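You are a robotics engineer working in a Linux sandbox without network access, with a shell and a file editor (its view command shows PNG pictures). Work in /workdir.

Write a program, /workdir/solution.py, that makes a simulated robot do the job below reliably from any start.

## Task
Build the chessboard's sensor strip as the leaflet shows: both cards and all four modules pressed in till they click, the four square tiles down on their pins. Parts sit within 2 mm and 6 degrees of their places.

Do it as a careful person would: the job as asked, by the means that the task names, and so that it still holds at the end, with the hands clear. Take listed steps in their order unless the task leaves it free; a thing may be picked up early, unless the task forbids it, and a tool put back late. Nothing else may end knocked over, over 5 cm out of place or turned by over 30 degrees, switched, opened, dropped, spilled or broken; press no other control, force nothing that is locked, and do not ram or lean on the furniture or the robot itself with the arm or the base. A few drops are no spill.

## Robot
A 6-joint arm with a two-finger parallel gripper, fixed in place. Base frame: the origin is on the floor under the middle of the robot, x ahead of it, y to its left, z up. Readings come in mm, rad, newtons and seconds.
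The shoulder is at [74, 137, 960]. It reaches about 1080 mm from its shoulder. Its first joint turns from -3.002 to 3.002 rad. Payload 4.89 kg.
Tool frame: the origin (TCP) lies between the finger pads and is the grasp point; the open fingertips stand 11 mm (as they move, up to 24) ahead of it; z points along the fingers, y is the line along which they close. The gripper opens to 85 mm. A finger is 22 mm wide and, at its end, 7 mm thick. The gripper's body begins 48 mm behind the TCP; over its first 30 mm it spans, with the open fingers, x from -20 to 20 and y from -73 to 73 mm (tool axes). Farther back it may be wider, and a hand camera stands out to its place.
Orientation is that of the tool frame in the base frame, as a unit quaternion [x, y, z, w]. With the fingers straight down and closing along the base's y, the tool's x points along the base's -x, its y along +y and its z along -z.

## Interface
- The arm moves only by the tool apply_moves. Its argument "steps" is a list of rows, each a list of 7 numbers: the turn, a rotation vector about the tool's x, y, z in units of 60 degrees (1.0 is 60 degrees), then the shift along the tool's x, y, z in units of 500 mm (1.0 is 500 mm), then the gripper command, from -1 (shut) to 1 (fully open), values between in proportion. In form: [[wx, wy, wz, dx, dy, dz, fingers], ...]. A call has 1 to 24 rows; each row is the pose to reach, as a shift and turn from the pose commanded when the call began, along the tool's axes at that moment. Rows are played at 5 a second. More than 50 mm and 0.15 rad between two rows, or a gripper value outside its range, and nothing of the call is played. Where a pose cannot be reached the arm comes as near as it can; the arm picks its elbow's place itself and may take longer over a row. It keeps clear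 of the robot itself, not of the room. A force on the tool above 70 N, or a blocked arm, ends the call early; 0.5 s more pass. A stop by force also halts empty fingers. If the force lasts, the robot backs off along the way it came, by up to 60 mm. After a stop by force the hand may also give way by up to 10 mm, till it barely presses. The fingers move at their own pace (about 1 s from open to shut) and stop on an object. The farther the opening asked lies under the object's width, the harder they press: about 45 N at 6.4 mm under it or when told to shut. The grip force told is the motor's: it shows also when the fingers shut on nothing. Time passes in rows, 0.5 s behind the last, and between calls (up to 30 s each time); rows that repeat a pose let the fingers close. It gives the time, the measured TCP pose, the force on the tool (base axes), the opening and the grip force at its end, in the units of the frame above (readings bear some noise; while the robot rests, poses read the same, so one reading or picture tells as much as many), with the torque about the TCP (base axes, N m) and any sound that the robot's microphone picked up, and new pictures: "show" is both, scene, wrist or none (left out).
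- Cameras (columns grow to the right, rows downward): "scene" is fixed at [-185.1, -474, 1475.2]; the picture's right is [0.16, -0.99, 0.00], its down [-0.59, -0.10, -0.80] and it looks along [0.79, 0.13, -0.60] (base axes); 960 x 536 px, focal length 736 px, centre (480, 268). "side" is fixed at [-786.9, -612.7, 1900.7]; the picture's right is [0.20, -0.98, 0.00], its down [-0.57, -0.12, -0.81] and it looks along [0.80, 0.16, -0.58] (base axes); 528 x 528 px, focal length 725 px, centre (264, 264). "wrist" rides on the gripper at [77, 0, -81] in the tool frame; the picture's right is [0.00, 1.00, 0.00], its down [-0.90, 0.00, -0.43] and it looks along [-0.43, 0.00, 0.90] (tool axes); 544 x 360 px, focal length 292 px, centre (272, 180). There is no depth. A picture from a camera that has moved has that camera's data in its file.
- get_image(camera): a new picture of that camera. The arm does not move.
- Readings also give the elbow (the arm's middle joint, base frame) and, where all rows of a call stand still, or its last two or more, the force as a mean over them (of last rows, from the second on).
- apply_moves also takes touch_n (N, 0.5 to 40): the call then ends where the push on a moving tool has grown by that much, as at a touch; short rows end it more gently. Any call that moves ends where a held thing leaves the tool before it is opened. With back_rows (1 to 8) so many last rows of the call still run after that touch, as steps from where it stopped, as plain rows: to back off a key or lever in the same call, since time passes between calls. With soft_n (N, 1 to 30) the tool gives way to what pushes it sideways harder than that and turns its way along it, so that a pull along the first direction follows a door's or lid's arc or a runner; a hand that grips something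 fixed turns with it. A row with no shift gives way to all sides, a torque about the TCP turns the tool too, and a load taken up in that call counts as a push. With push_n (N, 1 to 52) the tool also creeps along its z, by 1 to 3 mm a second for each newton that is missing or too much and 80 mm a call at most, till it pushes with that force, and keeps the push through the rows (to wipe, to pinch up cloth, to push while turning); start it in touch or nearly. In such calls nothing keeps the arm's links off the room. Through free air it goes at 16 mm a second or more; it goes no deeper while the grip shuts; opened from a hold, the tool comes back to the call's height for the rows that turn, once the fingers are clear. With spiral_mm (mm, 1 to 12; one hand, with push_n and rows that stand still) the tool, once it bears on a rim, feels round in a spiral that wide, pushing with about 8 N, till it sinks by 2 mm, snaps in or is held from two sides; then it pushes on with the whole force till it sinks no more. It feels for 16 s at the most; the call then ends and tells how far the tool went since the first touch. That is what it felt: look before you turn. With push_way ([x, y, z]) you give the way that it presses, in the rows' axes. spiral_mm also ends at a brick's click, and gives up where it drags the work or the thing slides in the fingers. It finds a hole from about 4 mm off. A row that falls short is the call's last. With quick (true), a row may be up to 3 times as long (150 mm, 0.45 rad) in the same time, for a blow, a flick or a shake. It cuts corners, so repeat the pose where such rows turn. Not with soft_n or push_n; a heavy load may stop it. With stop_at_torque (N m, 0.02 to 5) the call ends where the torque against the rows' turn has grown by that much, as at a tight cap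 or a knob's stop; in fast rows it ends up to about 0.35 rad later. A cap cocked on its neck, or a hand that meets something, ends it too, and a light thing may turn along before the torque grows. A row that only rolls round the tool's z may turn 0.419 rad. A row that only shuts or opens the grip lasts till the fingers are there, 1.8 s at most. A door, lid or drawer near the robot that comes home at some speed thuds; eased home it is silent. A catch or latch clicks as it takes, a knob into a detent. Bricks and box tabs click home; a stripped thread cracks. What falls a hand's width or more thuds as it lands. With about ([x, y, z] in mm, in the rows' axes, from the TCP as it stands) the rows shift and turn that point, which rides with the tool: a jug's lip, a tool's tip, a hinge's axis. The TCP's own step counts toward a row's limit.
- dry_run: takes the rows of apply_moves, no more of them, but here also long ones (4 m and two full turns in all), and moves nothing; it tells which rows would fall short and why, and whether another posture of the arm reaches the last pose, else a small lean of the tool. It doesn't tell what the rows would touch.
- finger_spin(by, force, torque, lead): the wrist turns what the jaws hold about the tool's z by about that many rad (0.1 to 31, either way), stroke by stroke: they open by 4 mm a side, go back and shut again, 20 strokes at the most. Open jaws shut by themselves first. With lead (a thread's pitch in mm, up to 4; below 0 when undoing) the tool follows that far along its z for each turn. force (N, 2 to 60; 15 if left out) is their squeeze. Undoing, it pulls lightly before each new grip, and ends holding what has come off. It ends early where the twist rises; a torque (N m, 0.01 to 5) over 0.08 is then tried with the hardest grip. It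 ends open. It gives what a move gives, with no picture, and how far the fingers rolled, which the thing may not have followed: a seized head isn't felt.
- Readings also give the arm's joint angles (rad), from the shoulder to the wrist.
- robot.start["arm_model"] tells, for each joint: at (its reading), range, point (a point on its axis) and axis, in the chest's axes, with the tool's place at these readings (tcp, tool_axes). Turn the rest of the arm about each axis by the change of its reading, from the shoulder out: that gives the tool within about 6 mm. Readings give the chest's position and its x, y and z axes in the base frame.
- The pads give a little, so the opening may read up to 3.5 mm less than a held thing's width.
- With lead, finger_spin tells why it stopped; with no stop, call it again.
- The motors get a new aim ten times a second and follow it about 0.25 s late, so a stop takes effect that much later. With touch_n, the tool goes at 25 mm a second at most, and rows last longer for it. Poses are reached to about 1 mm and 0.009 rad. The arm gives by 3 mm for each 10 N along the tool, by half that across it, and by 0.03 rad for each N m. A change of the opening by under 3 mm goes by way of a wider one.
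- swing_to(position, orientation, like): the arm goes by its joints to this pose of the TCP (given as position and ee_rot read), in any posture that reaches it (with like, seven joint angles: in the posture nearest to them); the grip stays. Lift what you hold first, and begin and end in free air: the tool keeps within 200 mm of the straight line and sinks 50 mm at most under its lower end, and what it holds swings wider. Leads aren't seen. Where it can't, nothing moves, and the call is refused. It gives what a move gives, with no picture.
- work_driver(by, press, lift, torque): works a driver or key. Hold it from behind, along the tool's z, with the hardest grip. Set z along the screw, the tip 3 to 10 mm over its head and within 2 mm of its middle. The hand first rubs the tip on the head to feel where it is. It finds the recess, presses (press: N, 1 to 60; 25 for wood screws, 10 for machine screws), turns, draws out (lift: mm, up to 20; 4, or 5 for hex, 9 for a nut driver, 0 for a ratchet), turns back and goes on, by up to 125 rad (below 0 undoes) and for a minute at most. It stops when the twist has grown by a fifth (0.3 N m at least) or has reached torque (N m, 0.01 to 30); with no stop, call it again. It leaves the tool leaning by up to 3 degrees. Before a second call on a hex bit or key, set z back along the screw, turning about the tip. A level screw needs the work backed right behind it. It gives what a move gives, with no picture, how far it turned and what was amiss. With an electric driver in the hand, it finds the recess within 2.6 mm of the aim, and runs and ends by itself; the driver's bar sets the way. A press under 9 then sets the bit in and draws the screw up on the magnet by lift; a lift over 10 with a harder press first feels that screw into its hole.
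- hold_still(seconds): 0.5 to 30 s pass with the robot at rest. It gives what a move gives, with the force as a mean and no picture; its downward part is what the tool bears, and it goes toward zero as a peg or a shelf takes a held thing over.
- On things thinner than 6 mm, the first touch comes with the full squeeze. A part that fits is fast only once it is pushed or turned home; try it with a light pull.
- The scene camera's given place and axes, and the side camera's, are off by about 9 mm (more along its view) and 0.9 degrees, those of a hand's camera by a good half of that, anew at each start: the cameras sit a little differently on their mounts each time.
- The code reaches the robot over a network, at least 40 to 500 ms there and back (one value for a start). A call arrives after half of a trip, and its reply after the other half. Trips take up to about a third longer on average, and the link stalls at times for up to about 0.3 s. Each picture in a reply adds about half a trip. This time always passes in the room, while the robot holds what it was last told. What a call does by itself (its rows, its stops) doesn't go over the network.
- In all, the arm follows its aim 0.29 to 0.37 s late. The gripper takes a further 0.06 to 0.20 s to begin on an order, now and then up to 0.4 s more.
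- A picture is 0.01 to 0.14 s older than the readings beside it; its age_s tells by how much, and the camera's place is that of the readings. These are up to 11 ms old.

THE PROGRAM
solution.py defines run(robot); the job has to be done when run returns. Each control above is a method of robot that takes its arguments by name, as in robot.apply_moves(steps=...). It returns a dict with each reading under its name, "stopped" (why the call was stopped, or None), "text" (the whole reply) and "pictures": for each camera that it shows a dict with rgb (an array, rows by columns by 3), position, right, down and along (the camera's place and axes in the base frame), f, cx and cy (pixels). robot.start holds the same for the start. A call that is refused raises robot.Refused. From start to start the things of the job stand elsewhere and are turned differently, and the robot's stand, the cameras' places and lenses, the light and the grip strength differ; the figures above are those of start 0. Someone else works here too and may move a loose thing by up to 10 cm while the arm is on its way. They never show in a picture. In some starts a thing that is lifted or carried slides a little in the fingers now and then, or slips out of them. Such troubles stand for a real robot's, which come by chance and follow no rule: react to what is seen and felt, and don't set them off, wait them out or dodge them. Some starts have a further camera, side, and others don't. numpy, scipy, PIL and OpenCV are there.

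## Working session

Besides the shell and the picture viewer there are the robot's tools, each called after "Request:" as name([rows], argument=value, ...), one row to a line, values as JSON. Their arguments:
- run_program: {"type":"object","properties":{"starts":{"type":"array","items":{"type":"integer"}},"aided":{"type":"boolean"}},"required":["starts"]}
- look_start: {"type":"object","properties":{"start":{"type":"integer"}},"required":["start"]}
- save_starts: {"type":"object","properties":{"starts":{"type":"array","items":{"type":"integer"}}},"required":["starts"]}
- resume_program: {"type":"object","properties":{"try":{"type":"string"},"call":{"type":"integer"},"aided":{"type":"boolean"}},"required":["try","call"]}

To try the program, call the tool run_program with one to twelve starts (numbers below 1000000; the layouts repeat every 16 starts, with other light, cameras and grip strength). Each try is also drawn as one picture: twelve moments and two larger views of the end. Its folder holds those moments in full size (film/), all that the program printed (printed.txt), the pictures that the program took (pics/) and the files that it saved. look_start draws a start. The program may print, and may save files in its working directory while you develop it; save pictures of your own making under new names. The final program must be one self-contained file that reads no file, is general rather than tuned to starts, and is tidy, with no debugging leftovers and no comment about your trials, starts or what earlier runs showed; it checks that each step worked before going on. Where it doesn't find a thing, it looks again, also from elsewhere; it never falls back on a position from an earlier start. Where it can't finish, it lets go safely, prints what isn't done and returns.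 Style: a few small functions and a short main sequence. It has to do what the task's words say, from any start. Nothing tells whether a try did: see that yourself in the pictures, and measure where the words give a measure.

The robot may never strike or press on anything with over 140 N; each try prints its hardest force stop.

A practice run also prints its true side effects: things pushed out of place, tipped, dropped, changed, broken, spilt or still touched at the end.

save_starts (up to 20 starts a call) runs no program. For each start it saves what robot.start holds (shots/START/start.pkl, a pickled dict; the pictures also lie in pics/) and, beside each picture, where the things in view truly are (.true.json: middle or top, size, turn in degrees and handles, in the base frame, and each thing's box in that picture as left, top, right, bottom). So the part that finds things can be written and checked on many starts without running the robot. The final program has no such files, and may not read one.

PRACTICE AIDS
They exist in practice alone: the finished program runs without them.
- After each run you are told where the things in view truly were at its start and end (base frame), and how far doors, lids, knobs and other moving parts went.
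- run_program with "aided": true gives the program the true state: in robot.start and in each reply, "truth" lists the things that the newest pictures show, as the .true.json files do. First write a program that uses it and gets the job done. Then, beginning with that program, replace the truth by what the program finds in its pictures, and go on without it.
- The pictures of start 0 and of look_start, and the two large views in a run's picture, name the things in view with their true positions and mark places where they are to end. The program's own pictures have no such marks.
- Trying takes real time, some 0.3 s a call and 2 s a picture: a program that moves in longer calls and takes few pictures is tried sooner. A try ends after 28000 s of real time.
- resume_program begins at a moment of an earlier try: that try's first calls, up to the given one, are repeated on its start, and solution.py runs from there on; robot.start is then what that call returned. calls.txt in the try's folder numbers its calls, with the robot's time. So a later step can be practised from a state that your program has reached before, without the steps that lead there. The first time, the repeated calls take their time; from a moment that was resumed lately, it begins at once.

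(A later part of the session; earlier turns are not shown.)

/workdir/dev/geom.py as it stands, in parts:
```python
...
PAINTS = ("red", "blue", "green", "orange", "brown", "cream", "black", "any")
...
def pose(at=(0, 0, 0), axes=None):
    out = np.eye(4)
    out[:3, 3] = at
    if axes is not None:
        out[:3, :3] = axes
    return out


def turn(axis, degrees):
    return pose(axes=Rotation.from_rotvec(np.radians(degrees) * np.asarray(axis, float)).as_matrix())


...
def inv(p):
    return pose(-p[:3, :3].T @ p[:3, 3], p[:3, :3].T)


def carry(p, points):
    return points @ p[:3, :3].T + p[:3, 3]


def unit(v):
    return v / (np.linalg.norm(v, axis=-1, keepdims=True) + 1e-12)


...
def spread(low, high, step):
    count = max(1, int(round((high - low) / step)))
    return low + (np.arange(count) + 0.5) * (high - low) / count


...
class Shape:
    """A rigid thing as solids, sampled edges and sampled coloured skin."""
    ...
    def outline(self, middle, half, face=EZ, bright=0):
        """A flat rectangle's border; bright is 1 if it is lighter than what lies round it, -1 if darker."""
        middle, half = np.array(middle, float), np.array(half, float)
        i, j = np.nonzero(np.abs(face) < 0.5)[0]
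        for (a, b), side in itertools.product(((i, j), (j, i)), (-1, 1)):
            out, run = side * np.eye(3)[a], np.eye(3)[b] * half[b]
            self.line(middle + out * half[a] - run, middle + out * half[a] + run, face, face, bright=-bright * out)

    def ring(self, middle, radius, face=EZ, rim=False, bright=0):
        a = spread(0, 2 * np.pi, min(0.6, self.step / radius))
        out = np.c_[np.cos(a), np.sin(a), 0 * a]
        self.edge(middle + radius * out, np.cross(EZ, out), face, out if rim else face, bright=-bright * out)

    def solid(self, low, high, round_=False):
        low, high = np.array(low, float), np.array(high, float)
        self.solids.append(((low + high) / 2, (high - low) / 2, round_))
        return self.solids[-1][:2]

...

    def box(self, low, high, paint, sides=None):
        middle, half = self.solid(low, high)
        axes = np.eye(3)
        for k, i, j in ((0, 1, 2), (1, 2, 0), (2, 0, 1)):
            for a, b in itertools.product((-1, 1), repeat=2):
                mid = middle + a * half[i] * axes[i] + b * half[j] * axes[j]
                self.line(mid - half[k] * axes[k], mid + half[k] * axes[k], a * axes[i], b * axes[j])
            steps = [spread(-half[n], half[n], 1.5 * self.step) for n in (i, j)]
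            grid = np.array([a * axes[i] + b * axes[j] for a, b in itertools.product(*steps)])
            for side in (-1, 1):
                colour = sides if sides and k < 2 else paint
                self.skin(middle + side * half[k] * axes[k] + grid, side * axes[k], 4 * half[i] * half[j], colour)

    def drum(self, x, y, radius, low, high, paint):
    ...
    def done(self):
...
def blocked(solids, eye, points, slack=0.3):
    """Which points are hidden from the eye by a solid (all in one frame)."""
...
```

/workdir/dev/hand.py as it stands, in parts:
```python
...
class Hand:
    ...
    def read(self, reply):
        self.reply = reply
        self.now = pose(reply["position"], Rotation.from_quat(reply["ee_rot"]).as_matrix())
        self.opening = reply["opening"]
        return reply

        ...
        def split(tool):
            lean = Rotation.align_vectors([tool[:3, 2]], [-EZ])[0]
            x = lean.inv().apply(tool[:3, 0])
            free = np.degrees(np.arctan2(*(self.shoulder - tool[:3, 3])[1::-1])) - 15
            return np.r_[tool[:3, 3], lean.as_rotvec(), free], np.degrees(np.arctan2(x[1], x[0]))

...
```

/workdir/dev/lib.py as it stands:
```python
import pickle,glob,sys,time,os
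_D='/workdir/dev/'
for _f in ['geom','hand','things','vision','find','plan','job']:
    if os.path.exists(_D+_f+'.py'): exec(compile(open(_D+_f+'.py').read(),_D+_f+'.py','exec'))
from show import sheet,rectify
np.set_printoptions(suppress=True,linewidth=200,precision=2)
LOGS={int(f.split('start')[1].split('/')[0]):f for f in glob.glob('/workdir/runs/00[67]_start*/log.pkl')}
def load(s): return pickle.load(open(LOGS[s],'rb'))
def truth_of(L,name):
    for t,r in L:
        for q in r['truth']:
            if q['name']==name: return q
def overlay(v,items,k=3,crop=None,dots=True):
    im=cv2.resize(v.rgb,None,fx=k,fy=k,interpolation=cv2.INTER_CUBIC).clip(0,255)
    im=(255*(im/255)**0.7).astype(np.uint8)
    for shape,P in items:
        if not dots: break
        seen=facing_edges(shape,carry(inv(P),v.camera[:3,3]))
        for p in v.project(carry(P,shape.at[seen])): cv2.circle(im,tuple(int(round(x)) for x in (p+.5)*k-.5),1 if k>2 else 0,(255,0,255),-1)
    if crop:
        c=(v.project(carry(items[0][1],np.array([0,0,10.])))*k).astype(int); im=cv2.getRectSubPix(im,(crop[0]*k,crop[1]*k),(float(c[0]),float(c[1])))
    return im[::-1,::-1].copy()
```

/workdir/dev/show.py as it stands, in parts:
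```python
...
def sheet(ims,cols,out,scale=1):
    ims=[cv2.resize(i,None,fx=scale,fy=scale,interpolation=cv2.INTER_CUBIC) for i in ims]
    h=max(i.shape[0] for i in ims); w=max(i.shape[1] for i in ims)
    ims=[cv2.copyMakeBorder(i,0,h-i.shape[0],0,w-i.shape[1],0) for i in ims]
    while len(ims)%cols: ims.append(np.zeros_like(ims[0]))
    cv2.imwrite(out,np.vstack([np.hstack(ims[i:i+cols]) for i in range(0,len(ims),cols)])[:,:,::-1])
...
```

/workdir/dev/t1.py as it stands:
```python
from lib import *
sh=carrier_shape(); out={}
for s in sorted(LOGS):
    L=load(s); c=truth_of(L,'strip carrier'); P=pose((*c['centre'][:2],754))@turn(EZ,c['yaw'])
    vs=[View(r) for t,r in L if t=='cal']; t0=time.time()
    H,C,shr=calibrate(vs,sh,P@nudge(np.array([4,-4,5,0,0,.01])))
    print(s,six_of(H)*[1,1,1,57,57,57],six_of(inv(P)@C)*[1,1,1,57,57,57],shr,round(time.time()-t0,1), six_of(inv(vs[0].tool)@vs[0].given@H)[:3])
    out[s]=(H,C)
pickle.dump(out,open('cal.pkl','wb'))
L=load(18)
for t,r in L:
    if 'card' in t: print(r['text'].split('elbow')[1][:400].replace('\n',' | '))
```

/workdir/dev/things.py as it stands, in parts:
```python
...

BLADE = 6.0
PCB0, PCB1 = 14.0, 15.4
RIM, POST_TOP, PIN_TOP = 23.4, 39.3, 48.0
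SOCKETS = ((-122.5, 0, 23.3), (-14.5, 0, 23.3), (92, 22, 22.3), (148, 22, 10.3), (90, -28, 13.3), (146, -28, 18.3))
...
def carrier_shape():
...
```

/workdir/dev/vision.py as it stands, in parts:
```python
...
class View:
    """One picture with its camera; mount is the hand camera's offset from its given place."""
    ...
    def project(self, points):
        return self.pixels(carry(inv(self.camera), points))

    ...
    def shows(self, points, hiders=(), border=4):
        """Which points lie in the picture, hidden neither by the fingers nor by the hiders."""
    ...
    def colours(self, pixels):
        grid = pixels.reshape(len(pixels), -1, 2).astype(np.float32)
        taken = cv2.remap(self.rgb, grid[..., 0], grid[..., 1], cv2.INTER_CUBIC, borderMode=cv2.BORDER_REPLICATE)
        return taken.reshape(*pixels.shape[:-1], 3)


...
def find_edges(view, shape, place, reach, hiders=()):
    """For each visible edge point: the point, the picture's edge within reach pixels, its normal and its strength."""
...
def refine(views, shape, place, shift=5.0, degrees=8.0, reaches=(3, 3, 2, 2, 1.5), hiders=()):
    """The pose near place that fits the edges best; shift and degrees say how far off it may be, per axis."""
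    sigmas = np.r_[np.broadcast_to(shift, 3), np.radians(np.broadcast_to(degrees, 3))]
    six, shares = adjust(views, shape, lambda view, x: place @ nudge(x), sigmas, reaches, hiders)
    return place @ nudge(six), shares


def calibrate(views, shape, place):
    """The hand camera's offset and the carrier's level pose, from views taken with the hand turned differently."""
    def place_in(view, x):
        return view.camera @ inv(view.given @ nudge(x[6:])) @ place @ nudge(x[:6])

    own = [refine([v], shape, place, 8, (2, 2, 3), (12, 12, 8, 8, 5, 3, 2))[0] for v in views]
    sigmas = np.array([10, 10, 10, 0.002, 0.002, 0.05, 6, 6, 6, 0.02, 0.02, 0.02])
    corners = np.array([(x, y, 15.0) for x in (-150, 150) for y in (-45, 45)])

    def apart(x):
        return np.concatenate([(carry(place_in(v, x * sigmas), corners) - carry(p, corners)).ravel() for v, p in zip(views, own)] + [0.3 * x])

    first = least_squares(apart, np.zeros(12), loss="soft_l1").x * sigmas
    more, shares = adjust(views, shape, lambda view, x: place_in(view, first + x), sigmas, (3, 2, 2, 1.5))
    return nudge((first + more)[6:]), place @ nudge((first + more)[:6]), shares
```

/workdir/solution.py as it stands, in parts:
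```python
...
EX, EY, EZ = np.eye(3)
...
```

```bash
cd /workdir/dev; sed -i 's/PCB0, PCB1 = 14.0, 15.4/PCB0, PCB1 = 14.2, 15.5/; s/RIM, POST_TOP, PIN_TOP = 23.4/RIM, POST_TOP, PIN_TOP = 23.6/' things.py; sed -i 's/sigmas = np.array(\[10, 10, 10, 0.002, 0.002, 0.05, 6, 6, 6, 0.02, 0.02, 0.02\])/sigmas = np.array([10, 10, 10, 3e-4, 3e-4, 0.05, 6, 6, 10, 0.02, 0.02, 0.02])/' vision.py; python3 t1.py | head -9 | cut -c1-130
cat > t3.py <<'E'
from lib import *
CAL=pickle.load(open('cal.pkl','rb'))
def plug(blade,d):
    s = Shape(); s.box((-blade, -2, 0), (blade, 2, d['bl']), "black", "any"); return s
def card(d):
    s = plug(20,d)
    s.box((-d['L'], -d['W'], d['bl']), (d['L'], d['W'], d['a']), "black")
    s.box((-d['L'], -d['W'], d['a']), (d['L'], d['W'], d['b']), "red")
    s.outline((0,0,d['e']), (d['c'], d['d'], 0), bright=-1)
    for x in (-d['f'], d['f']): s.ring(np.array([x, 0, d['g']]), d['h'],bright=1); s.ring(np.array([x, 0, d['g']]), d['i'],bright=-1)
    return s.done()
def proc(d):
    s = plug(19,d)
    s.box((-d['L'], -d['W'], d['bl']), (d['L'], d['W'], d['b']), "blue")
    s.outline((0,0,d['e']), (d['c'], d['d'], 0))
    for x in (-d['f'], d['f']): s.outline((x, 0, d['g']), (d['h'],d['i'],0))
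    return s.done()
def beeper(d):
    s = plug(7,d); s.drum(0,0,d['L'],d['bl'],d['b'],'black'); s.ring(np.array([0,0,d['g']]),d['h'],bright=1); return s.done()
def block(n,paint):
  def f(d):
    s = plug(2.5*n,d); s.box((-d['L'], -d['W'], d['bl']), (d['L'], d['W'], d['b']), paint)
    for k in range(n):
        x=(k-(n-1)/2)*d['p']; s.ring(np.array([x,d['y'],d['b']]),d['h']); s.outline((x,-d['W'],d['z']),(d['c'],0,d['d']),-EY,bright=-1)
    return s.done()
  return f
def tile(d):
    s=Shape(); s.box((-d['L'],-d['L'],d['bl']),(d['L'],d['L'],d['b']),'brown')
    for y,r in ((-d['f'],d['h']),(0,d['i']),(d['f'],d['h'])): s.ring(np.array([0,y,d['b']]),r,bright=-1)
    return s.done()
K={'sensor card':(card,dict(bl=6,L=40,W=10,a=16,b=17.6,e=18.5,c=4.5,d=4,f=27,g=19.4,h=3.7,i=2.4)),
'processor module':(proc,dict(bl=6,L=23,W=10,b=17,e=18.6,c=8,d=7,f=16,g=17.5,h=3,i=4)),
'beeper':(beeper,dict(bl=6,L=12,b=18,g=18.1,h=2)),
'orange terminal block':(block(4,'orange'),dict(bl=6,L=12,W=8,b=21,p=5,y=0,h=1.6,z=11,c=1.5,d=1.8)),
'green terminal block':(block(6,'green'),dict(bl=6,L=17,W=8,b=21,p=5,y=0,h=1.6,z=11,c=1.5,d=1.8)),
'square tile':(tile,dict(bl=0,L=26.5,b=10,f=19.5,h=2.7,i=3.2))}
def cases(name):
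    out=[]
    for s in sorted(LOGS):
        L=load(s); g={}
        for t,r in L:
            if t.startswith('part') and name in t: g.setdefault(t,[]).append(r)
        for t,rs in g.items():
            vs=[View(r,mount=CAL[s][0]) for r in rs]
            qs=[q for q in rs[-1]['truth'] if q['name']==t.split(':')[1]]
            if not qs: continue
            q=min(qs,key=lambda q:np.linalg.norm(vs[-1].project(np.array(q['centre']))-(272,190)))
            if q['tilt'] or np.linalg.norm(vs[0].project(np.array(q['centre']))-(272,190))>60: continue
            out.append((vs,pose((*q['centre'][:2],q['foot_top_z'][0]+CAL[s][1][2,3]-754))@turn(EZ,q['yaw'])))
    return out
if __name__=='__main__':
  ims=[]
  for name,(f,d) in K.items():
    cs=cases(name)[:9]
    for rnd in range(3):
        sh=f(d); cs=[(vs,refine(vs,sh,P,(2,2,.02),(.1,.1,2))[0]) for vs,P in cs]
        def sc(d):
            sh=f(d); tot=n=0
            for vs,P in cs:
                for v in vs:
                    pts,at,nm,w=find_edges(v,sh,P,2); m=np.sum((v.project(carry(P,pts))-at)*nm,1); tot+=np.sum(w*np.exp(-(m/.8)**2)); n+=len(m)
            return tot/n
        for k in d:
            if name=='square tile' and k=='bl' and 0: continue
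            st=(.5,.25,.1)[rnd]; vals=d[k]+st*np.arange(-2,3); d[k]=round(float(vals[np.argmax([sc({**d,k:x}) for x in vals])]),2)
    print(name,len(cs),round(sc(d),2),d)
    for vs,P in cs[:2]:
        for v in vs[:2]: ims.append(overlay(v,[(f(d),P)],3,(150,120)))
  sheet(ims,4,'/workdir/pics/a.png',0.8)
E
time python3 t3.py
```

```text
5 [ -0.02  -2.38 -10.34  -0.21   0.02  -0.21] [ 0.58  0.64  0.17 -0.    0.    0.01] [0.92 0.89 0.85 0.89] 0.7 [ 83.31   0.72 -90.1
7 [ 1.56 -1.63 -1.12 -0.17  0.13  0.41] [ 0.59  0.39 -0.02  0.01  0.01 -0.03] [0.91 0.86 0.89 0.88] 0.9 [ 78.31   1.95 -82.1 ]
16 [ 4.08  3.75  2.45 -0.   -0.02 -0.15] [-0.38  0.08  0.38 -0.    0.   -0.  ] [0.88 0.84 0.89 0.88] 1.1 [ 72.85   4.38 -81.3 ]
17 [-0.98 -0.53 -5.93  0.3  -0.08  0.05] [0.35 0.6  0.34 0.   0.01 0.  ] [0.93 0.82 0.93 0.92] 1.1 [ 79.19  -0.79 -87.05]
18 [-5.2  -6.15  9.52 -0.3   0.66  0.44] [-0.44 -0.34 -0.36 -0.    0.02 -0.1 ] [0.9  0.87 0.89 0.82] 0.9 [ 78.68  -5.46 -70.82]
19 [ 1.67 -0.11 14.17  0.2   0.18  0.31] [ 0.31  0.05  0.49 -0.01  0.01 -0.04] [0.87 0.85 0.83 0.87] 1.1 [ 71.05   1.22 -69.01]
20 [-0.62 -1.42  6.98 -0.03 -0.16  0.07] [-0.7   0.37  0.92  0.   -0.01  0.08] [0.92 0.87 0.89 0.9 ] 0.9 [ 75.57  -0.25 -74.65]
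26 [ 5.97 -3.52 -4.56 -0.6   0.65  0.27] [-0.23  0.2   0.42 -0.   -0.07  0.07] [0.93 0.84 0.84 0.86] 1.0 [ 82.09   6.59 -84.26]
29 [-7.4   1.48  2.31 -0.07  0.16  0.12] [ 0.15  0.16  0.09  0.   -0.01 -0.1 ] [0.9  0.85 0.85 0.87] 0.9 [ 74.47  -6.74 -80.49]
sensor card 7 0.83 {'bl': 6.35, 'L': 40.1, 'W': 10.0, 'a': 16.5, 'b': 16.6, 'e': 17.5, 'c': 5.35, 'd': 4.25, 'f': 27.1, 'g': 19.4, 'h': 3.45, 'i': 2.4}
processor module 8 0.76 {'bl': 6.15, 'L': 23.0, 'W': 9.9, 'b': 16.1, 'e': 18.7, 'c': 8.0, 'd': 6.9, 'f': 16.1, 'g': 17.0, 'h': 3.25, 'i': 4.15}
beeper 9 0.69 {'bl': 5.9, 'L': 11.75, 'b': 17.85, 'g': 18.35, 'h': 2.0}
orange terminal block 7 0.74 {'bl': 6.3, 'L': 11.85, 'W': 7.75, 'b': 21.0, 'p': 5.1, 'y': 0.0, 'h': 1.7, 'z': 11.6, 'c': 1.5, 'd': 1.95}
green terminal block 8 0.68 {'bl': 6.55, 'L': 16.85, 'W': 7.9, 'b': 20.9, 'p': 5.0, 'y': 0.0, 'h': 1.75, 'z': 11.8, 'c': 1.5, 'd': 2.3}
square tile 9 0.84 {'bl': 0.4, 'L': 26.4, 'b': 9.6, 'f': 19.75, 'h': 2.8, 'i': 3.3}
real	1m21.816s
user	1m20.086s
sys	0m1.396s
```

View /workdir/pics/a.png

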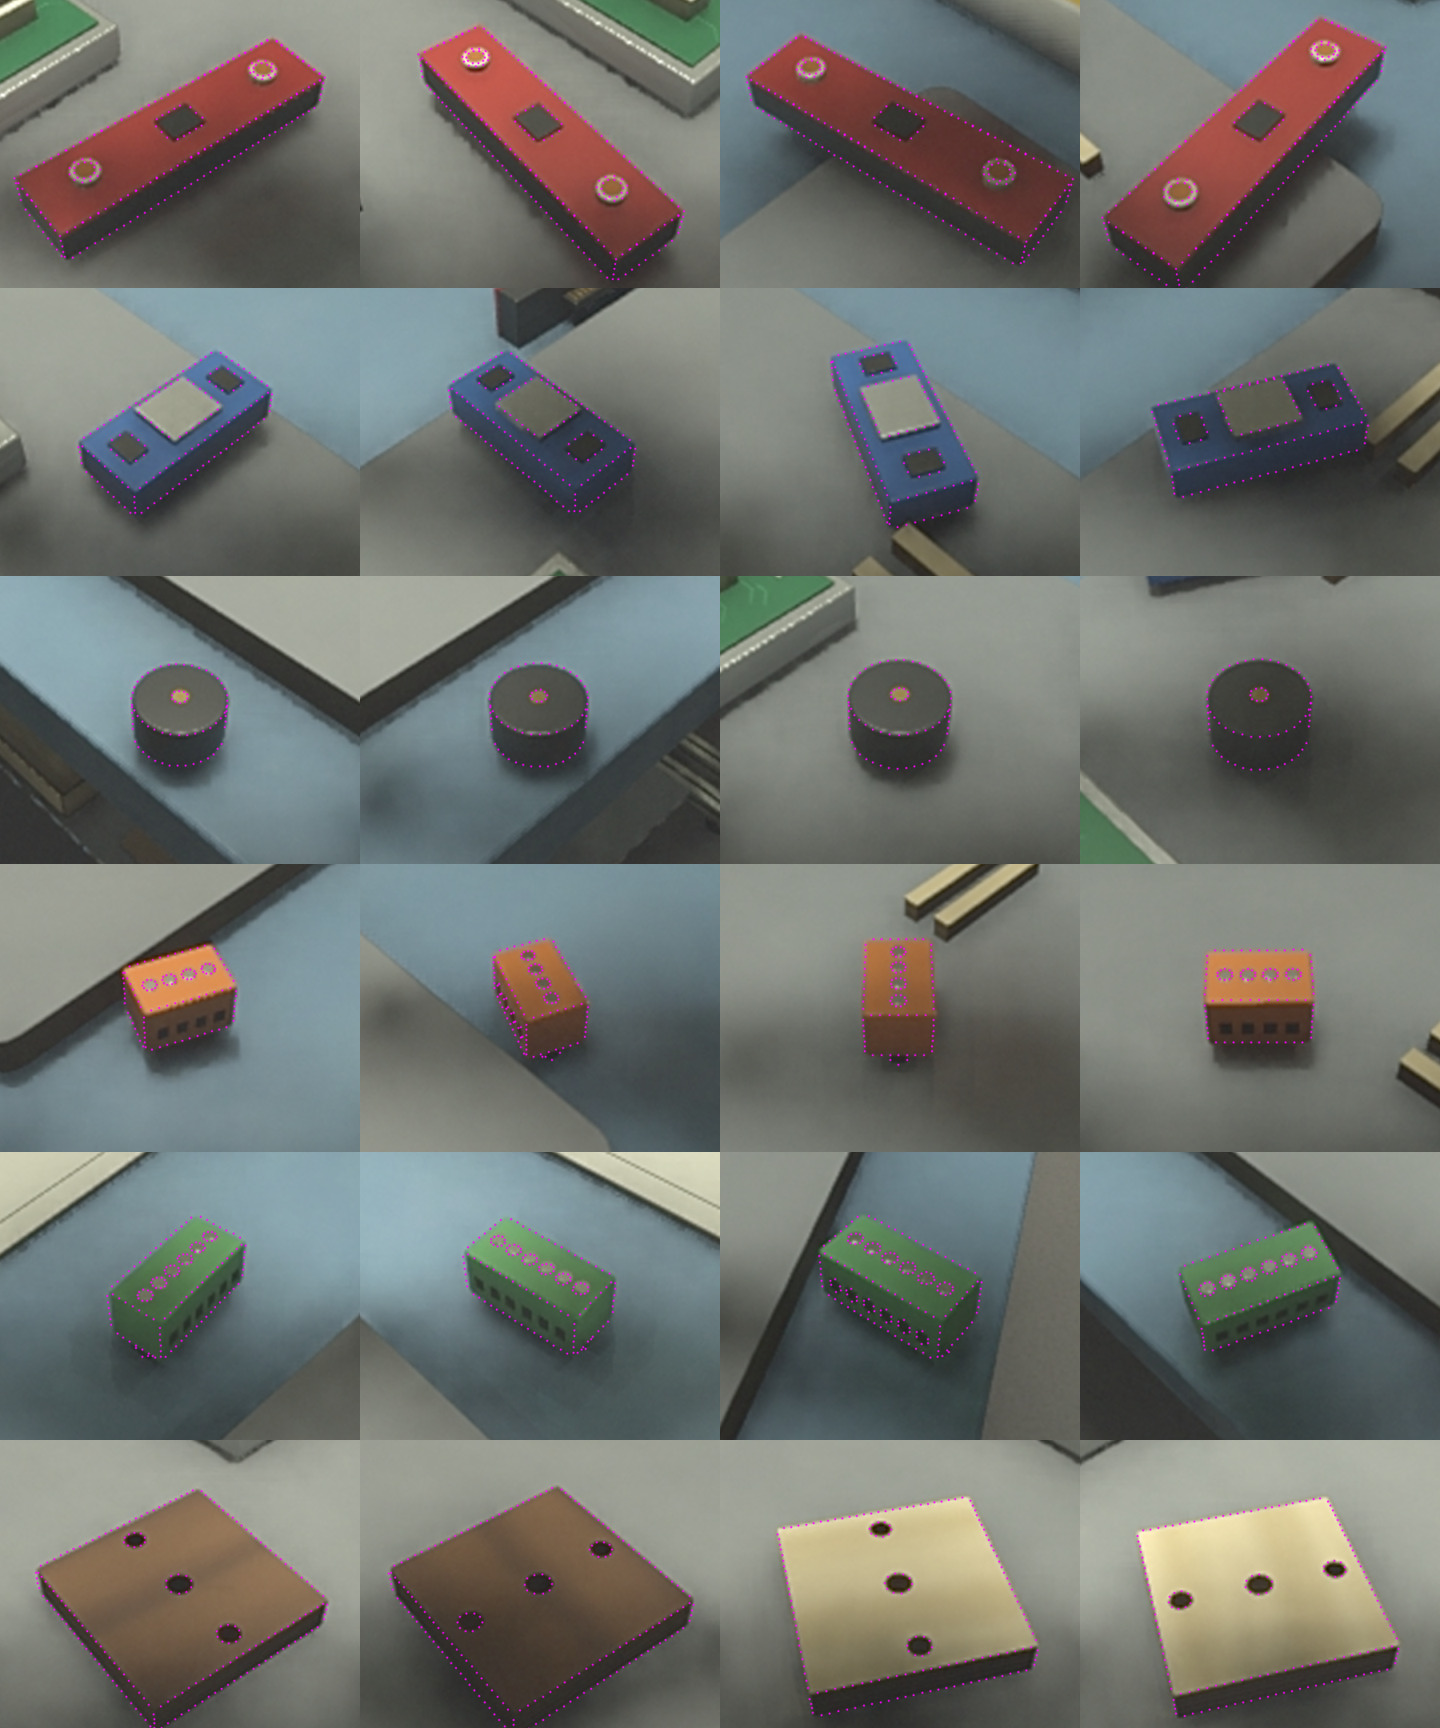

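```bash
cd /workdir/dev
python3 - <<'E'
s=open('things.py').read()
s=s.replace("BLADE = 6.0\nPCB0, PCB1 = 14.2, 15.5","BLADE = 6.3").replace("PCB0","14.2").replace("PCB1","15.5")
s+='''def plug_shape(blade):
    s = Shape()
    s.box((-blade, -2, 0), (blade, 2, BLADE), "black", "any")
    return s


def card_shape():
    s = plug_shape(20)
    s.solid((-40, -10, BLADE), (40, 10, 16.5))
    s.box((-40, -10, BLADE), (40, 10, 16.5), "black", top="red")
    s.outline((0, 0, 17.3), (5.3, 4.3, 0), bright=-1)
    for x in (-27, 27):
        s.solid((x - 3.5, -3.5, 16), (x + 3.5, 3.5, 19.3), True)
        s.ring(np.array([x, 0, 19.3]), 2.4, bright=-1)
    return s.done()


def processor_shape():
    s = plug_shape(19)
    s.box((-23, -9.9, BLADE), (23, 9.9, 16.2), "blue")
    s.box((-8, -7, 16.2), (8, 7, 18.6), "any")
    for x in (-16, 16):
        s.outline((x, 0, 16.9), (3.2, 4.1, 0))
    return s.done()


def beeper_shape():
    s = plug_shape(7)
    s.drum(0, 0, 11.85, BLADE, 17.9, "black")
    s.ring(np.array([0, 0, 18.2]), 2, bright=1)
    return s.done()


def block_shape(ways, paint):
    s = plug_shape(2.5 * ways)
    s.box((-2.5 * ways - 1.85, -7.85, BLADE), (2.5 * ways + 1.85, 7.85, 20.9), paint)
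    for x in spread(-2.5 * ways, 2.5 * ways, 5):
        s.ring(np.array([x, 0, 21]), 1.7)
        for side in (-1, 1):
            s.outline((x, side * 8, 11.7), (1.5, 0, 2), side * EY, bright=-1)
    return s.done()


def tile_shape(paint):
    s = Shape()
    s.box((-26.4, -26.4, 0.2), (26.4, 26.4, 9.8), paint, "any")
    for (y, radius), (z, face) in itertools.product(((-19.6, 2.8), (0, 3.3), (19.6, 2.8)), ((9.8, EZ), (0.2, -EZ))):
        s.ring(np.array([0, y, z]), radius, face, bright=-1)
    return s.done()


class Kind:
    """A sort of part: its shape, the body that the fingers hold, and the paints that give it away."""

    def __init__(self, name, shape, paints, count=1):
        self.name, self.shape, self.paints, self.count = name, shape, paints, count
        self.middle, self.half, self.round = max(shape.solids, key=lambda solid: solid[1].prod())
        self.flat = "tile" in name
        self.corners = np.array([m + h * s for m, h, _ in shape.solids for s in itertools.product((-1, 1), repeat=3)])
        if self.round:
            self.corners = shape.at[::3]


CARRIER = carrier_shape()
CARD = Kind("sensor card", card_shape(), ("red", "black"), 2)
DARK_TILE = Kind("dark square tile", tile_shape("brown"), ("brown",), 2)
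LIGHT_TILE = Kind("light square tile", tile_shape("cream"), ("cream",), 2)
PROCESSOR = Kind("processor module", processor_shape(), ("blue",))
BEEPER = Kind("beeper", beeper_shape(), ("black",))
ORANGE = Kind("orange terminal block", block_shape(4, "orange"), ("orange",))
GREEN = Kind("green terminal block", block_shape(6, "green"), ("green",))
KINDS = (CARD, DARK_TILE, LIGHT_TILE, PROCESSOR, BEEPER, ORANGE, GREEN)
'''
s=s.replace('''    s.solid((-40, -10, BLADE), (40, 10, 16.5))\n''','')
open('things.py','w').write(s)
s=open('geom.py').read()
s=s.replace("def box(self, low, high, paint, sides=None):","def box(self, low, high, paint, sides=None, top=None):")
s=s.replace("colour = sides if sides and k < 2 else paint","colour = (sides if k < 2 else top if side > 0 else None) or paint")
open('geom.py','w').write(s)
E
python3 t1.py >/dev/null
cat > t4.py <<'E'
from lib import *
from t3 import cases,CAL
WB={}
for s in sorted(LOGS):
    L=load(s); v=View(L[1][1],mount=CAL[s][0]); C=CAL[s][1]
    pts=carry(C,np.array([(x,y,0.) for x in range(-300,301,10) for y in (-150,-120,-90,-70,75,90)])); pts=pts[v.shows(pts)]
    WB[s]=np.median(v.colours(v.project(pts)[:,None])[:,0],0); print(s,WB[s])
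pickle.dump(WB,open('wb.pkl','wb'))
S={}
def add(k,c,s): S.setdefault(k,[]).append(c/WB[s])
for s in sorted(LOGS):
    L=load(s); C=CAL[s][1]
    for t,r in L[2:]:
        v=View(r,mount=CAL[s][0])
        def grab(k,pts):
            pts=pts[v.shows(pts)]
            if len(pts): add(k,v.colours(v.project(pts)[:,None])[:,0],s)
        grab('mat',carry(C,np.array([(x,y,0.) for x in range(-300,301,23) for y in (-150,-120,-90,90)])))
        grab('table',carry(C,np.array([(x,y,-14.) for x in range(-400,401,23) for y in (-220,150,170)]+[(-450,y,-14.) for y in range(-200,200,20)])))
        grab('deck',carry(C,np.array([(x,y,15.) for x in range(30,70,8) for y in range(-40,41,8)])))
        grab('yellow',carry(C,np.array([(x,y,5.) for x in range(480,580,18) for y in range(40,160,18)])))
        grab('redcloth',carry(C,np.array([(x,y,5.) for x in range(480,580,18) for y in range(270,380,18)])))
        for q in r['truth']:
            k=[k for k in KINDS if k.name==q['name']]
            if not k or q['tilt']: continue
            k=k[0]; P=pose((*q['centre'][:2],q['foot_top_z'][0]))@turn(EZ,q['yaw']); sh=k.shape
            eye=carry(inv(P),v.camera[:3,3]); ok=(np.sum(unit(eye-sh.spots)*sh.normals,1)>.3)&~blocked(sh.solids,eye,sh.spots)
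            if np.linalg.norm(eye)>420: continue
            inner=np.sum(np.abs(sh.spots-k.middle)>k.half-2,1)<=1
            for p in range(8):
                for nm,m in (('top',sh.normals[:,2]>.5),('side',np.abs(sh.normals[:,2])<.5)):
                    i=np.nonzero(ok&inner&m&(sh.paints==p))[0]
                    if len(i) and (p<7 or k.flat): grab(f'{k.name.split()[0]} {PAINTS[p]} {nm}',carry(P,sh.spots[np.random.choice(i,12)]))
for k in sorted(S):
    c=np.vstack(S[k]).clip(0); l=np.log(c+0.06); a=l[:,0]-l[:,1]; b=l[:,2]-l[:,1]
    print(f'{k:22s}',len(c),'r-g',np.percentile(a,[8,25,50,75,92]),'b-g',np.percentile(b,[8,25,50,75,92]),'max',np.percentile(c.max(1),[8,50,92]))
E
python3 t4.py
```

```text
5 [133.36 137.09 123.89]
7 [117.   122.89 112.38]
16 [109.26 118.94 110.68]
17 [ 99.39 104.09  93.03]
18 [149.93 152.76 134.2 ]
19 [124.17 134.26 130.6 ]
20 [142.45 151.83 134.  ]
26 [128.67 133.48 125.4 ]
29 [130.73 132.6  117.72]
beeper black side      1137 r-g [-0.08 -0.02 -0.    0.02  0.04] b-g [-0.04 -0.    0.02  0.05  0.1 ] max [0.17 0.22 0.29]
beeper black top       1003 r-g [-0.01  0.    0.01  0.03  0.08] b-g [-0.17 -0.04 -0.02 -0.01 -0.  ] max [0.29 0.44 0.66]
dark any side          1035 r-g [0.07 0.1  0.13 0.15 0.17] b-g [-0.15 -0.12 -0.09 -0.05 -0.01] max [0.16 0.23 0.32]
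dark brown top         1122 r-g [0.23 0.27 0.3  0.32 0.34] b-g [-0.3  -0.26 -0.23 -0.19 -0.14] max [0.34 0.69 0.88]
deck                   5507 r-g [-0.68 -0.63 -0.53 -0.37 -0.16] b-g [-0.42 -0.39 -0.36 -0.28 -0.16] max [0.56 0.78 0.95]
green green side       764 r-g [-0.41 -0.37 -0.32 -0.27 -0.19] b-g [-0.36 -0.33 -0.28 -0.22 -0.15] max [0.2  0.34 0.48]
green green top        728 r-g [-0.49 -0.46 -0.4  -0.29 -0.1 ] b-g [-0.49 -0.46 -0.42 -0.35 -0.18] max [0.67 1.1  1.5 ]
light any side         689 r-g [0.06 0.09 0.12 0.14 0.17] b-g [-0.2  -0.12 -0.07 -0.03  0.01] max [0.16 0.21 0.33]
light cream top        745 r-g [0.11 0.11 0.12 0.13 0.14] b-g [-0.3  -0.28 -0.26 -0.25 -0.23] max [0.66 1.39 1.8 ]
mat                    9158 r-g [-0.01 -0.    0.    0.01  0.04] b-g [-0.1  -0.01  0.    0.01  0.01] max [0.49 0.91 1.13]
orange orange side     660 r-g [0.3  0.42 0.48 0.52 0.56] b-g [-0.42 -0.35 -0.27 -0.21 -0.1 ] max [0.26 0.49 0.71]
orange orange top      678 r-g [0.18 0.46 0.56 0.6  0.62] b-g [-0.67 -0.6  -0.49 -0.36 -0.14] max [0.75 1.39 1.93]
processor blue side    644 r-g [-0.27 -0.22 -0.16 -0.11 -0.06] b-g [0.22 0.28 0.33 0.38 0.43] max [0.27 0.38 0.56]
processor blue top     661 r-g [-0.46 -0.37 -0.25 -0.11  0.  ] b-g [0.01 0.25 0.4  0.49 0.53] max [0.34 0.84 1.29]
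redcloth               367 r-g [0.02 0.04 0.31 0.74 0.8 ] b-g [-0.14 -0.09 -0.06 -0.04 -0.01] max [0.45 0.85 1.19]
sensor black side      669 r-g [-0.03 -0.01  0.01  0.03  0.09] b-g [-0.04 -0.    0.02  0.05  0.08] max [0.16 0.22 0.3 ]
sensor red top         641 r-g [0.45 0.74 0.9  1.01 1.07] b-g [-0.12 -0.09 -0.07 -0.05 -0.03] max [0.42 1.03 1.49]
table                  6766 r-g [-0.22 -0.21 -0.2  -0.18  0.01] b-g [-0.06  0.14  0.16  0.17  0.17] max [0.56 1.07 1.31]
yellow                 942 r-g [0.04 0.22 0.24 0.26 0.3 ] b-g [-1.   -0.94 -0.9  -0.82 -0.07] max [0.59 0.96 1.28]
```

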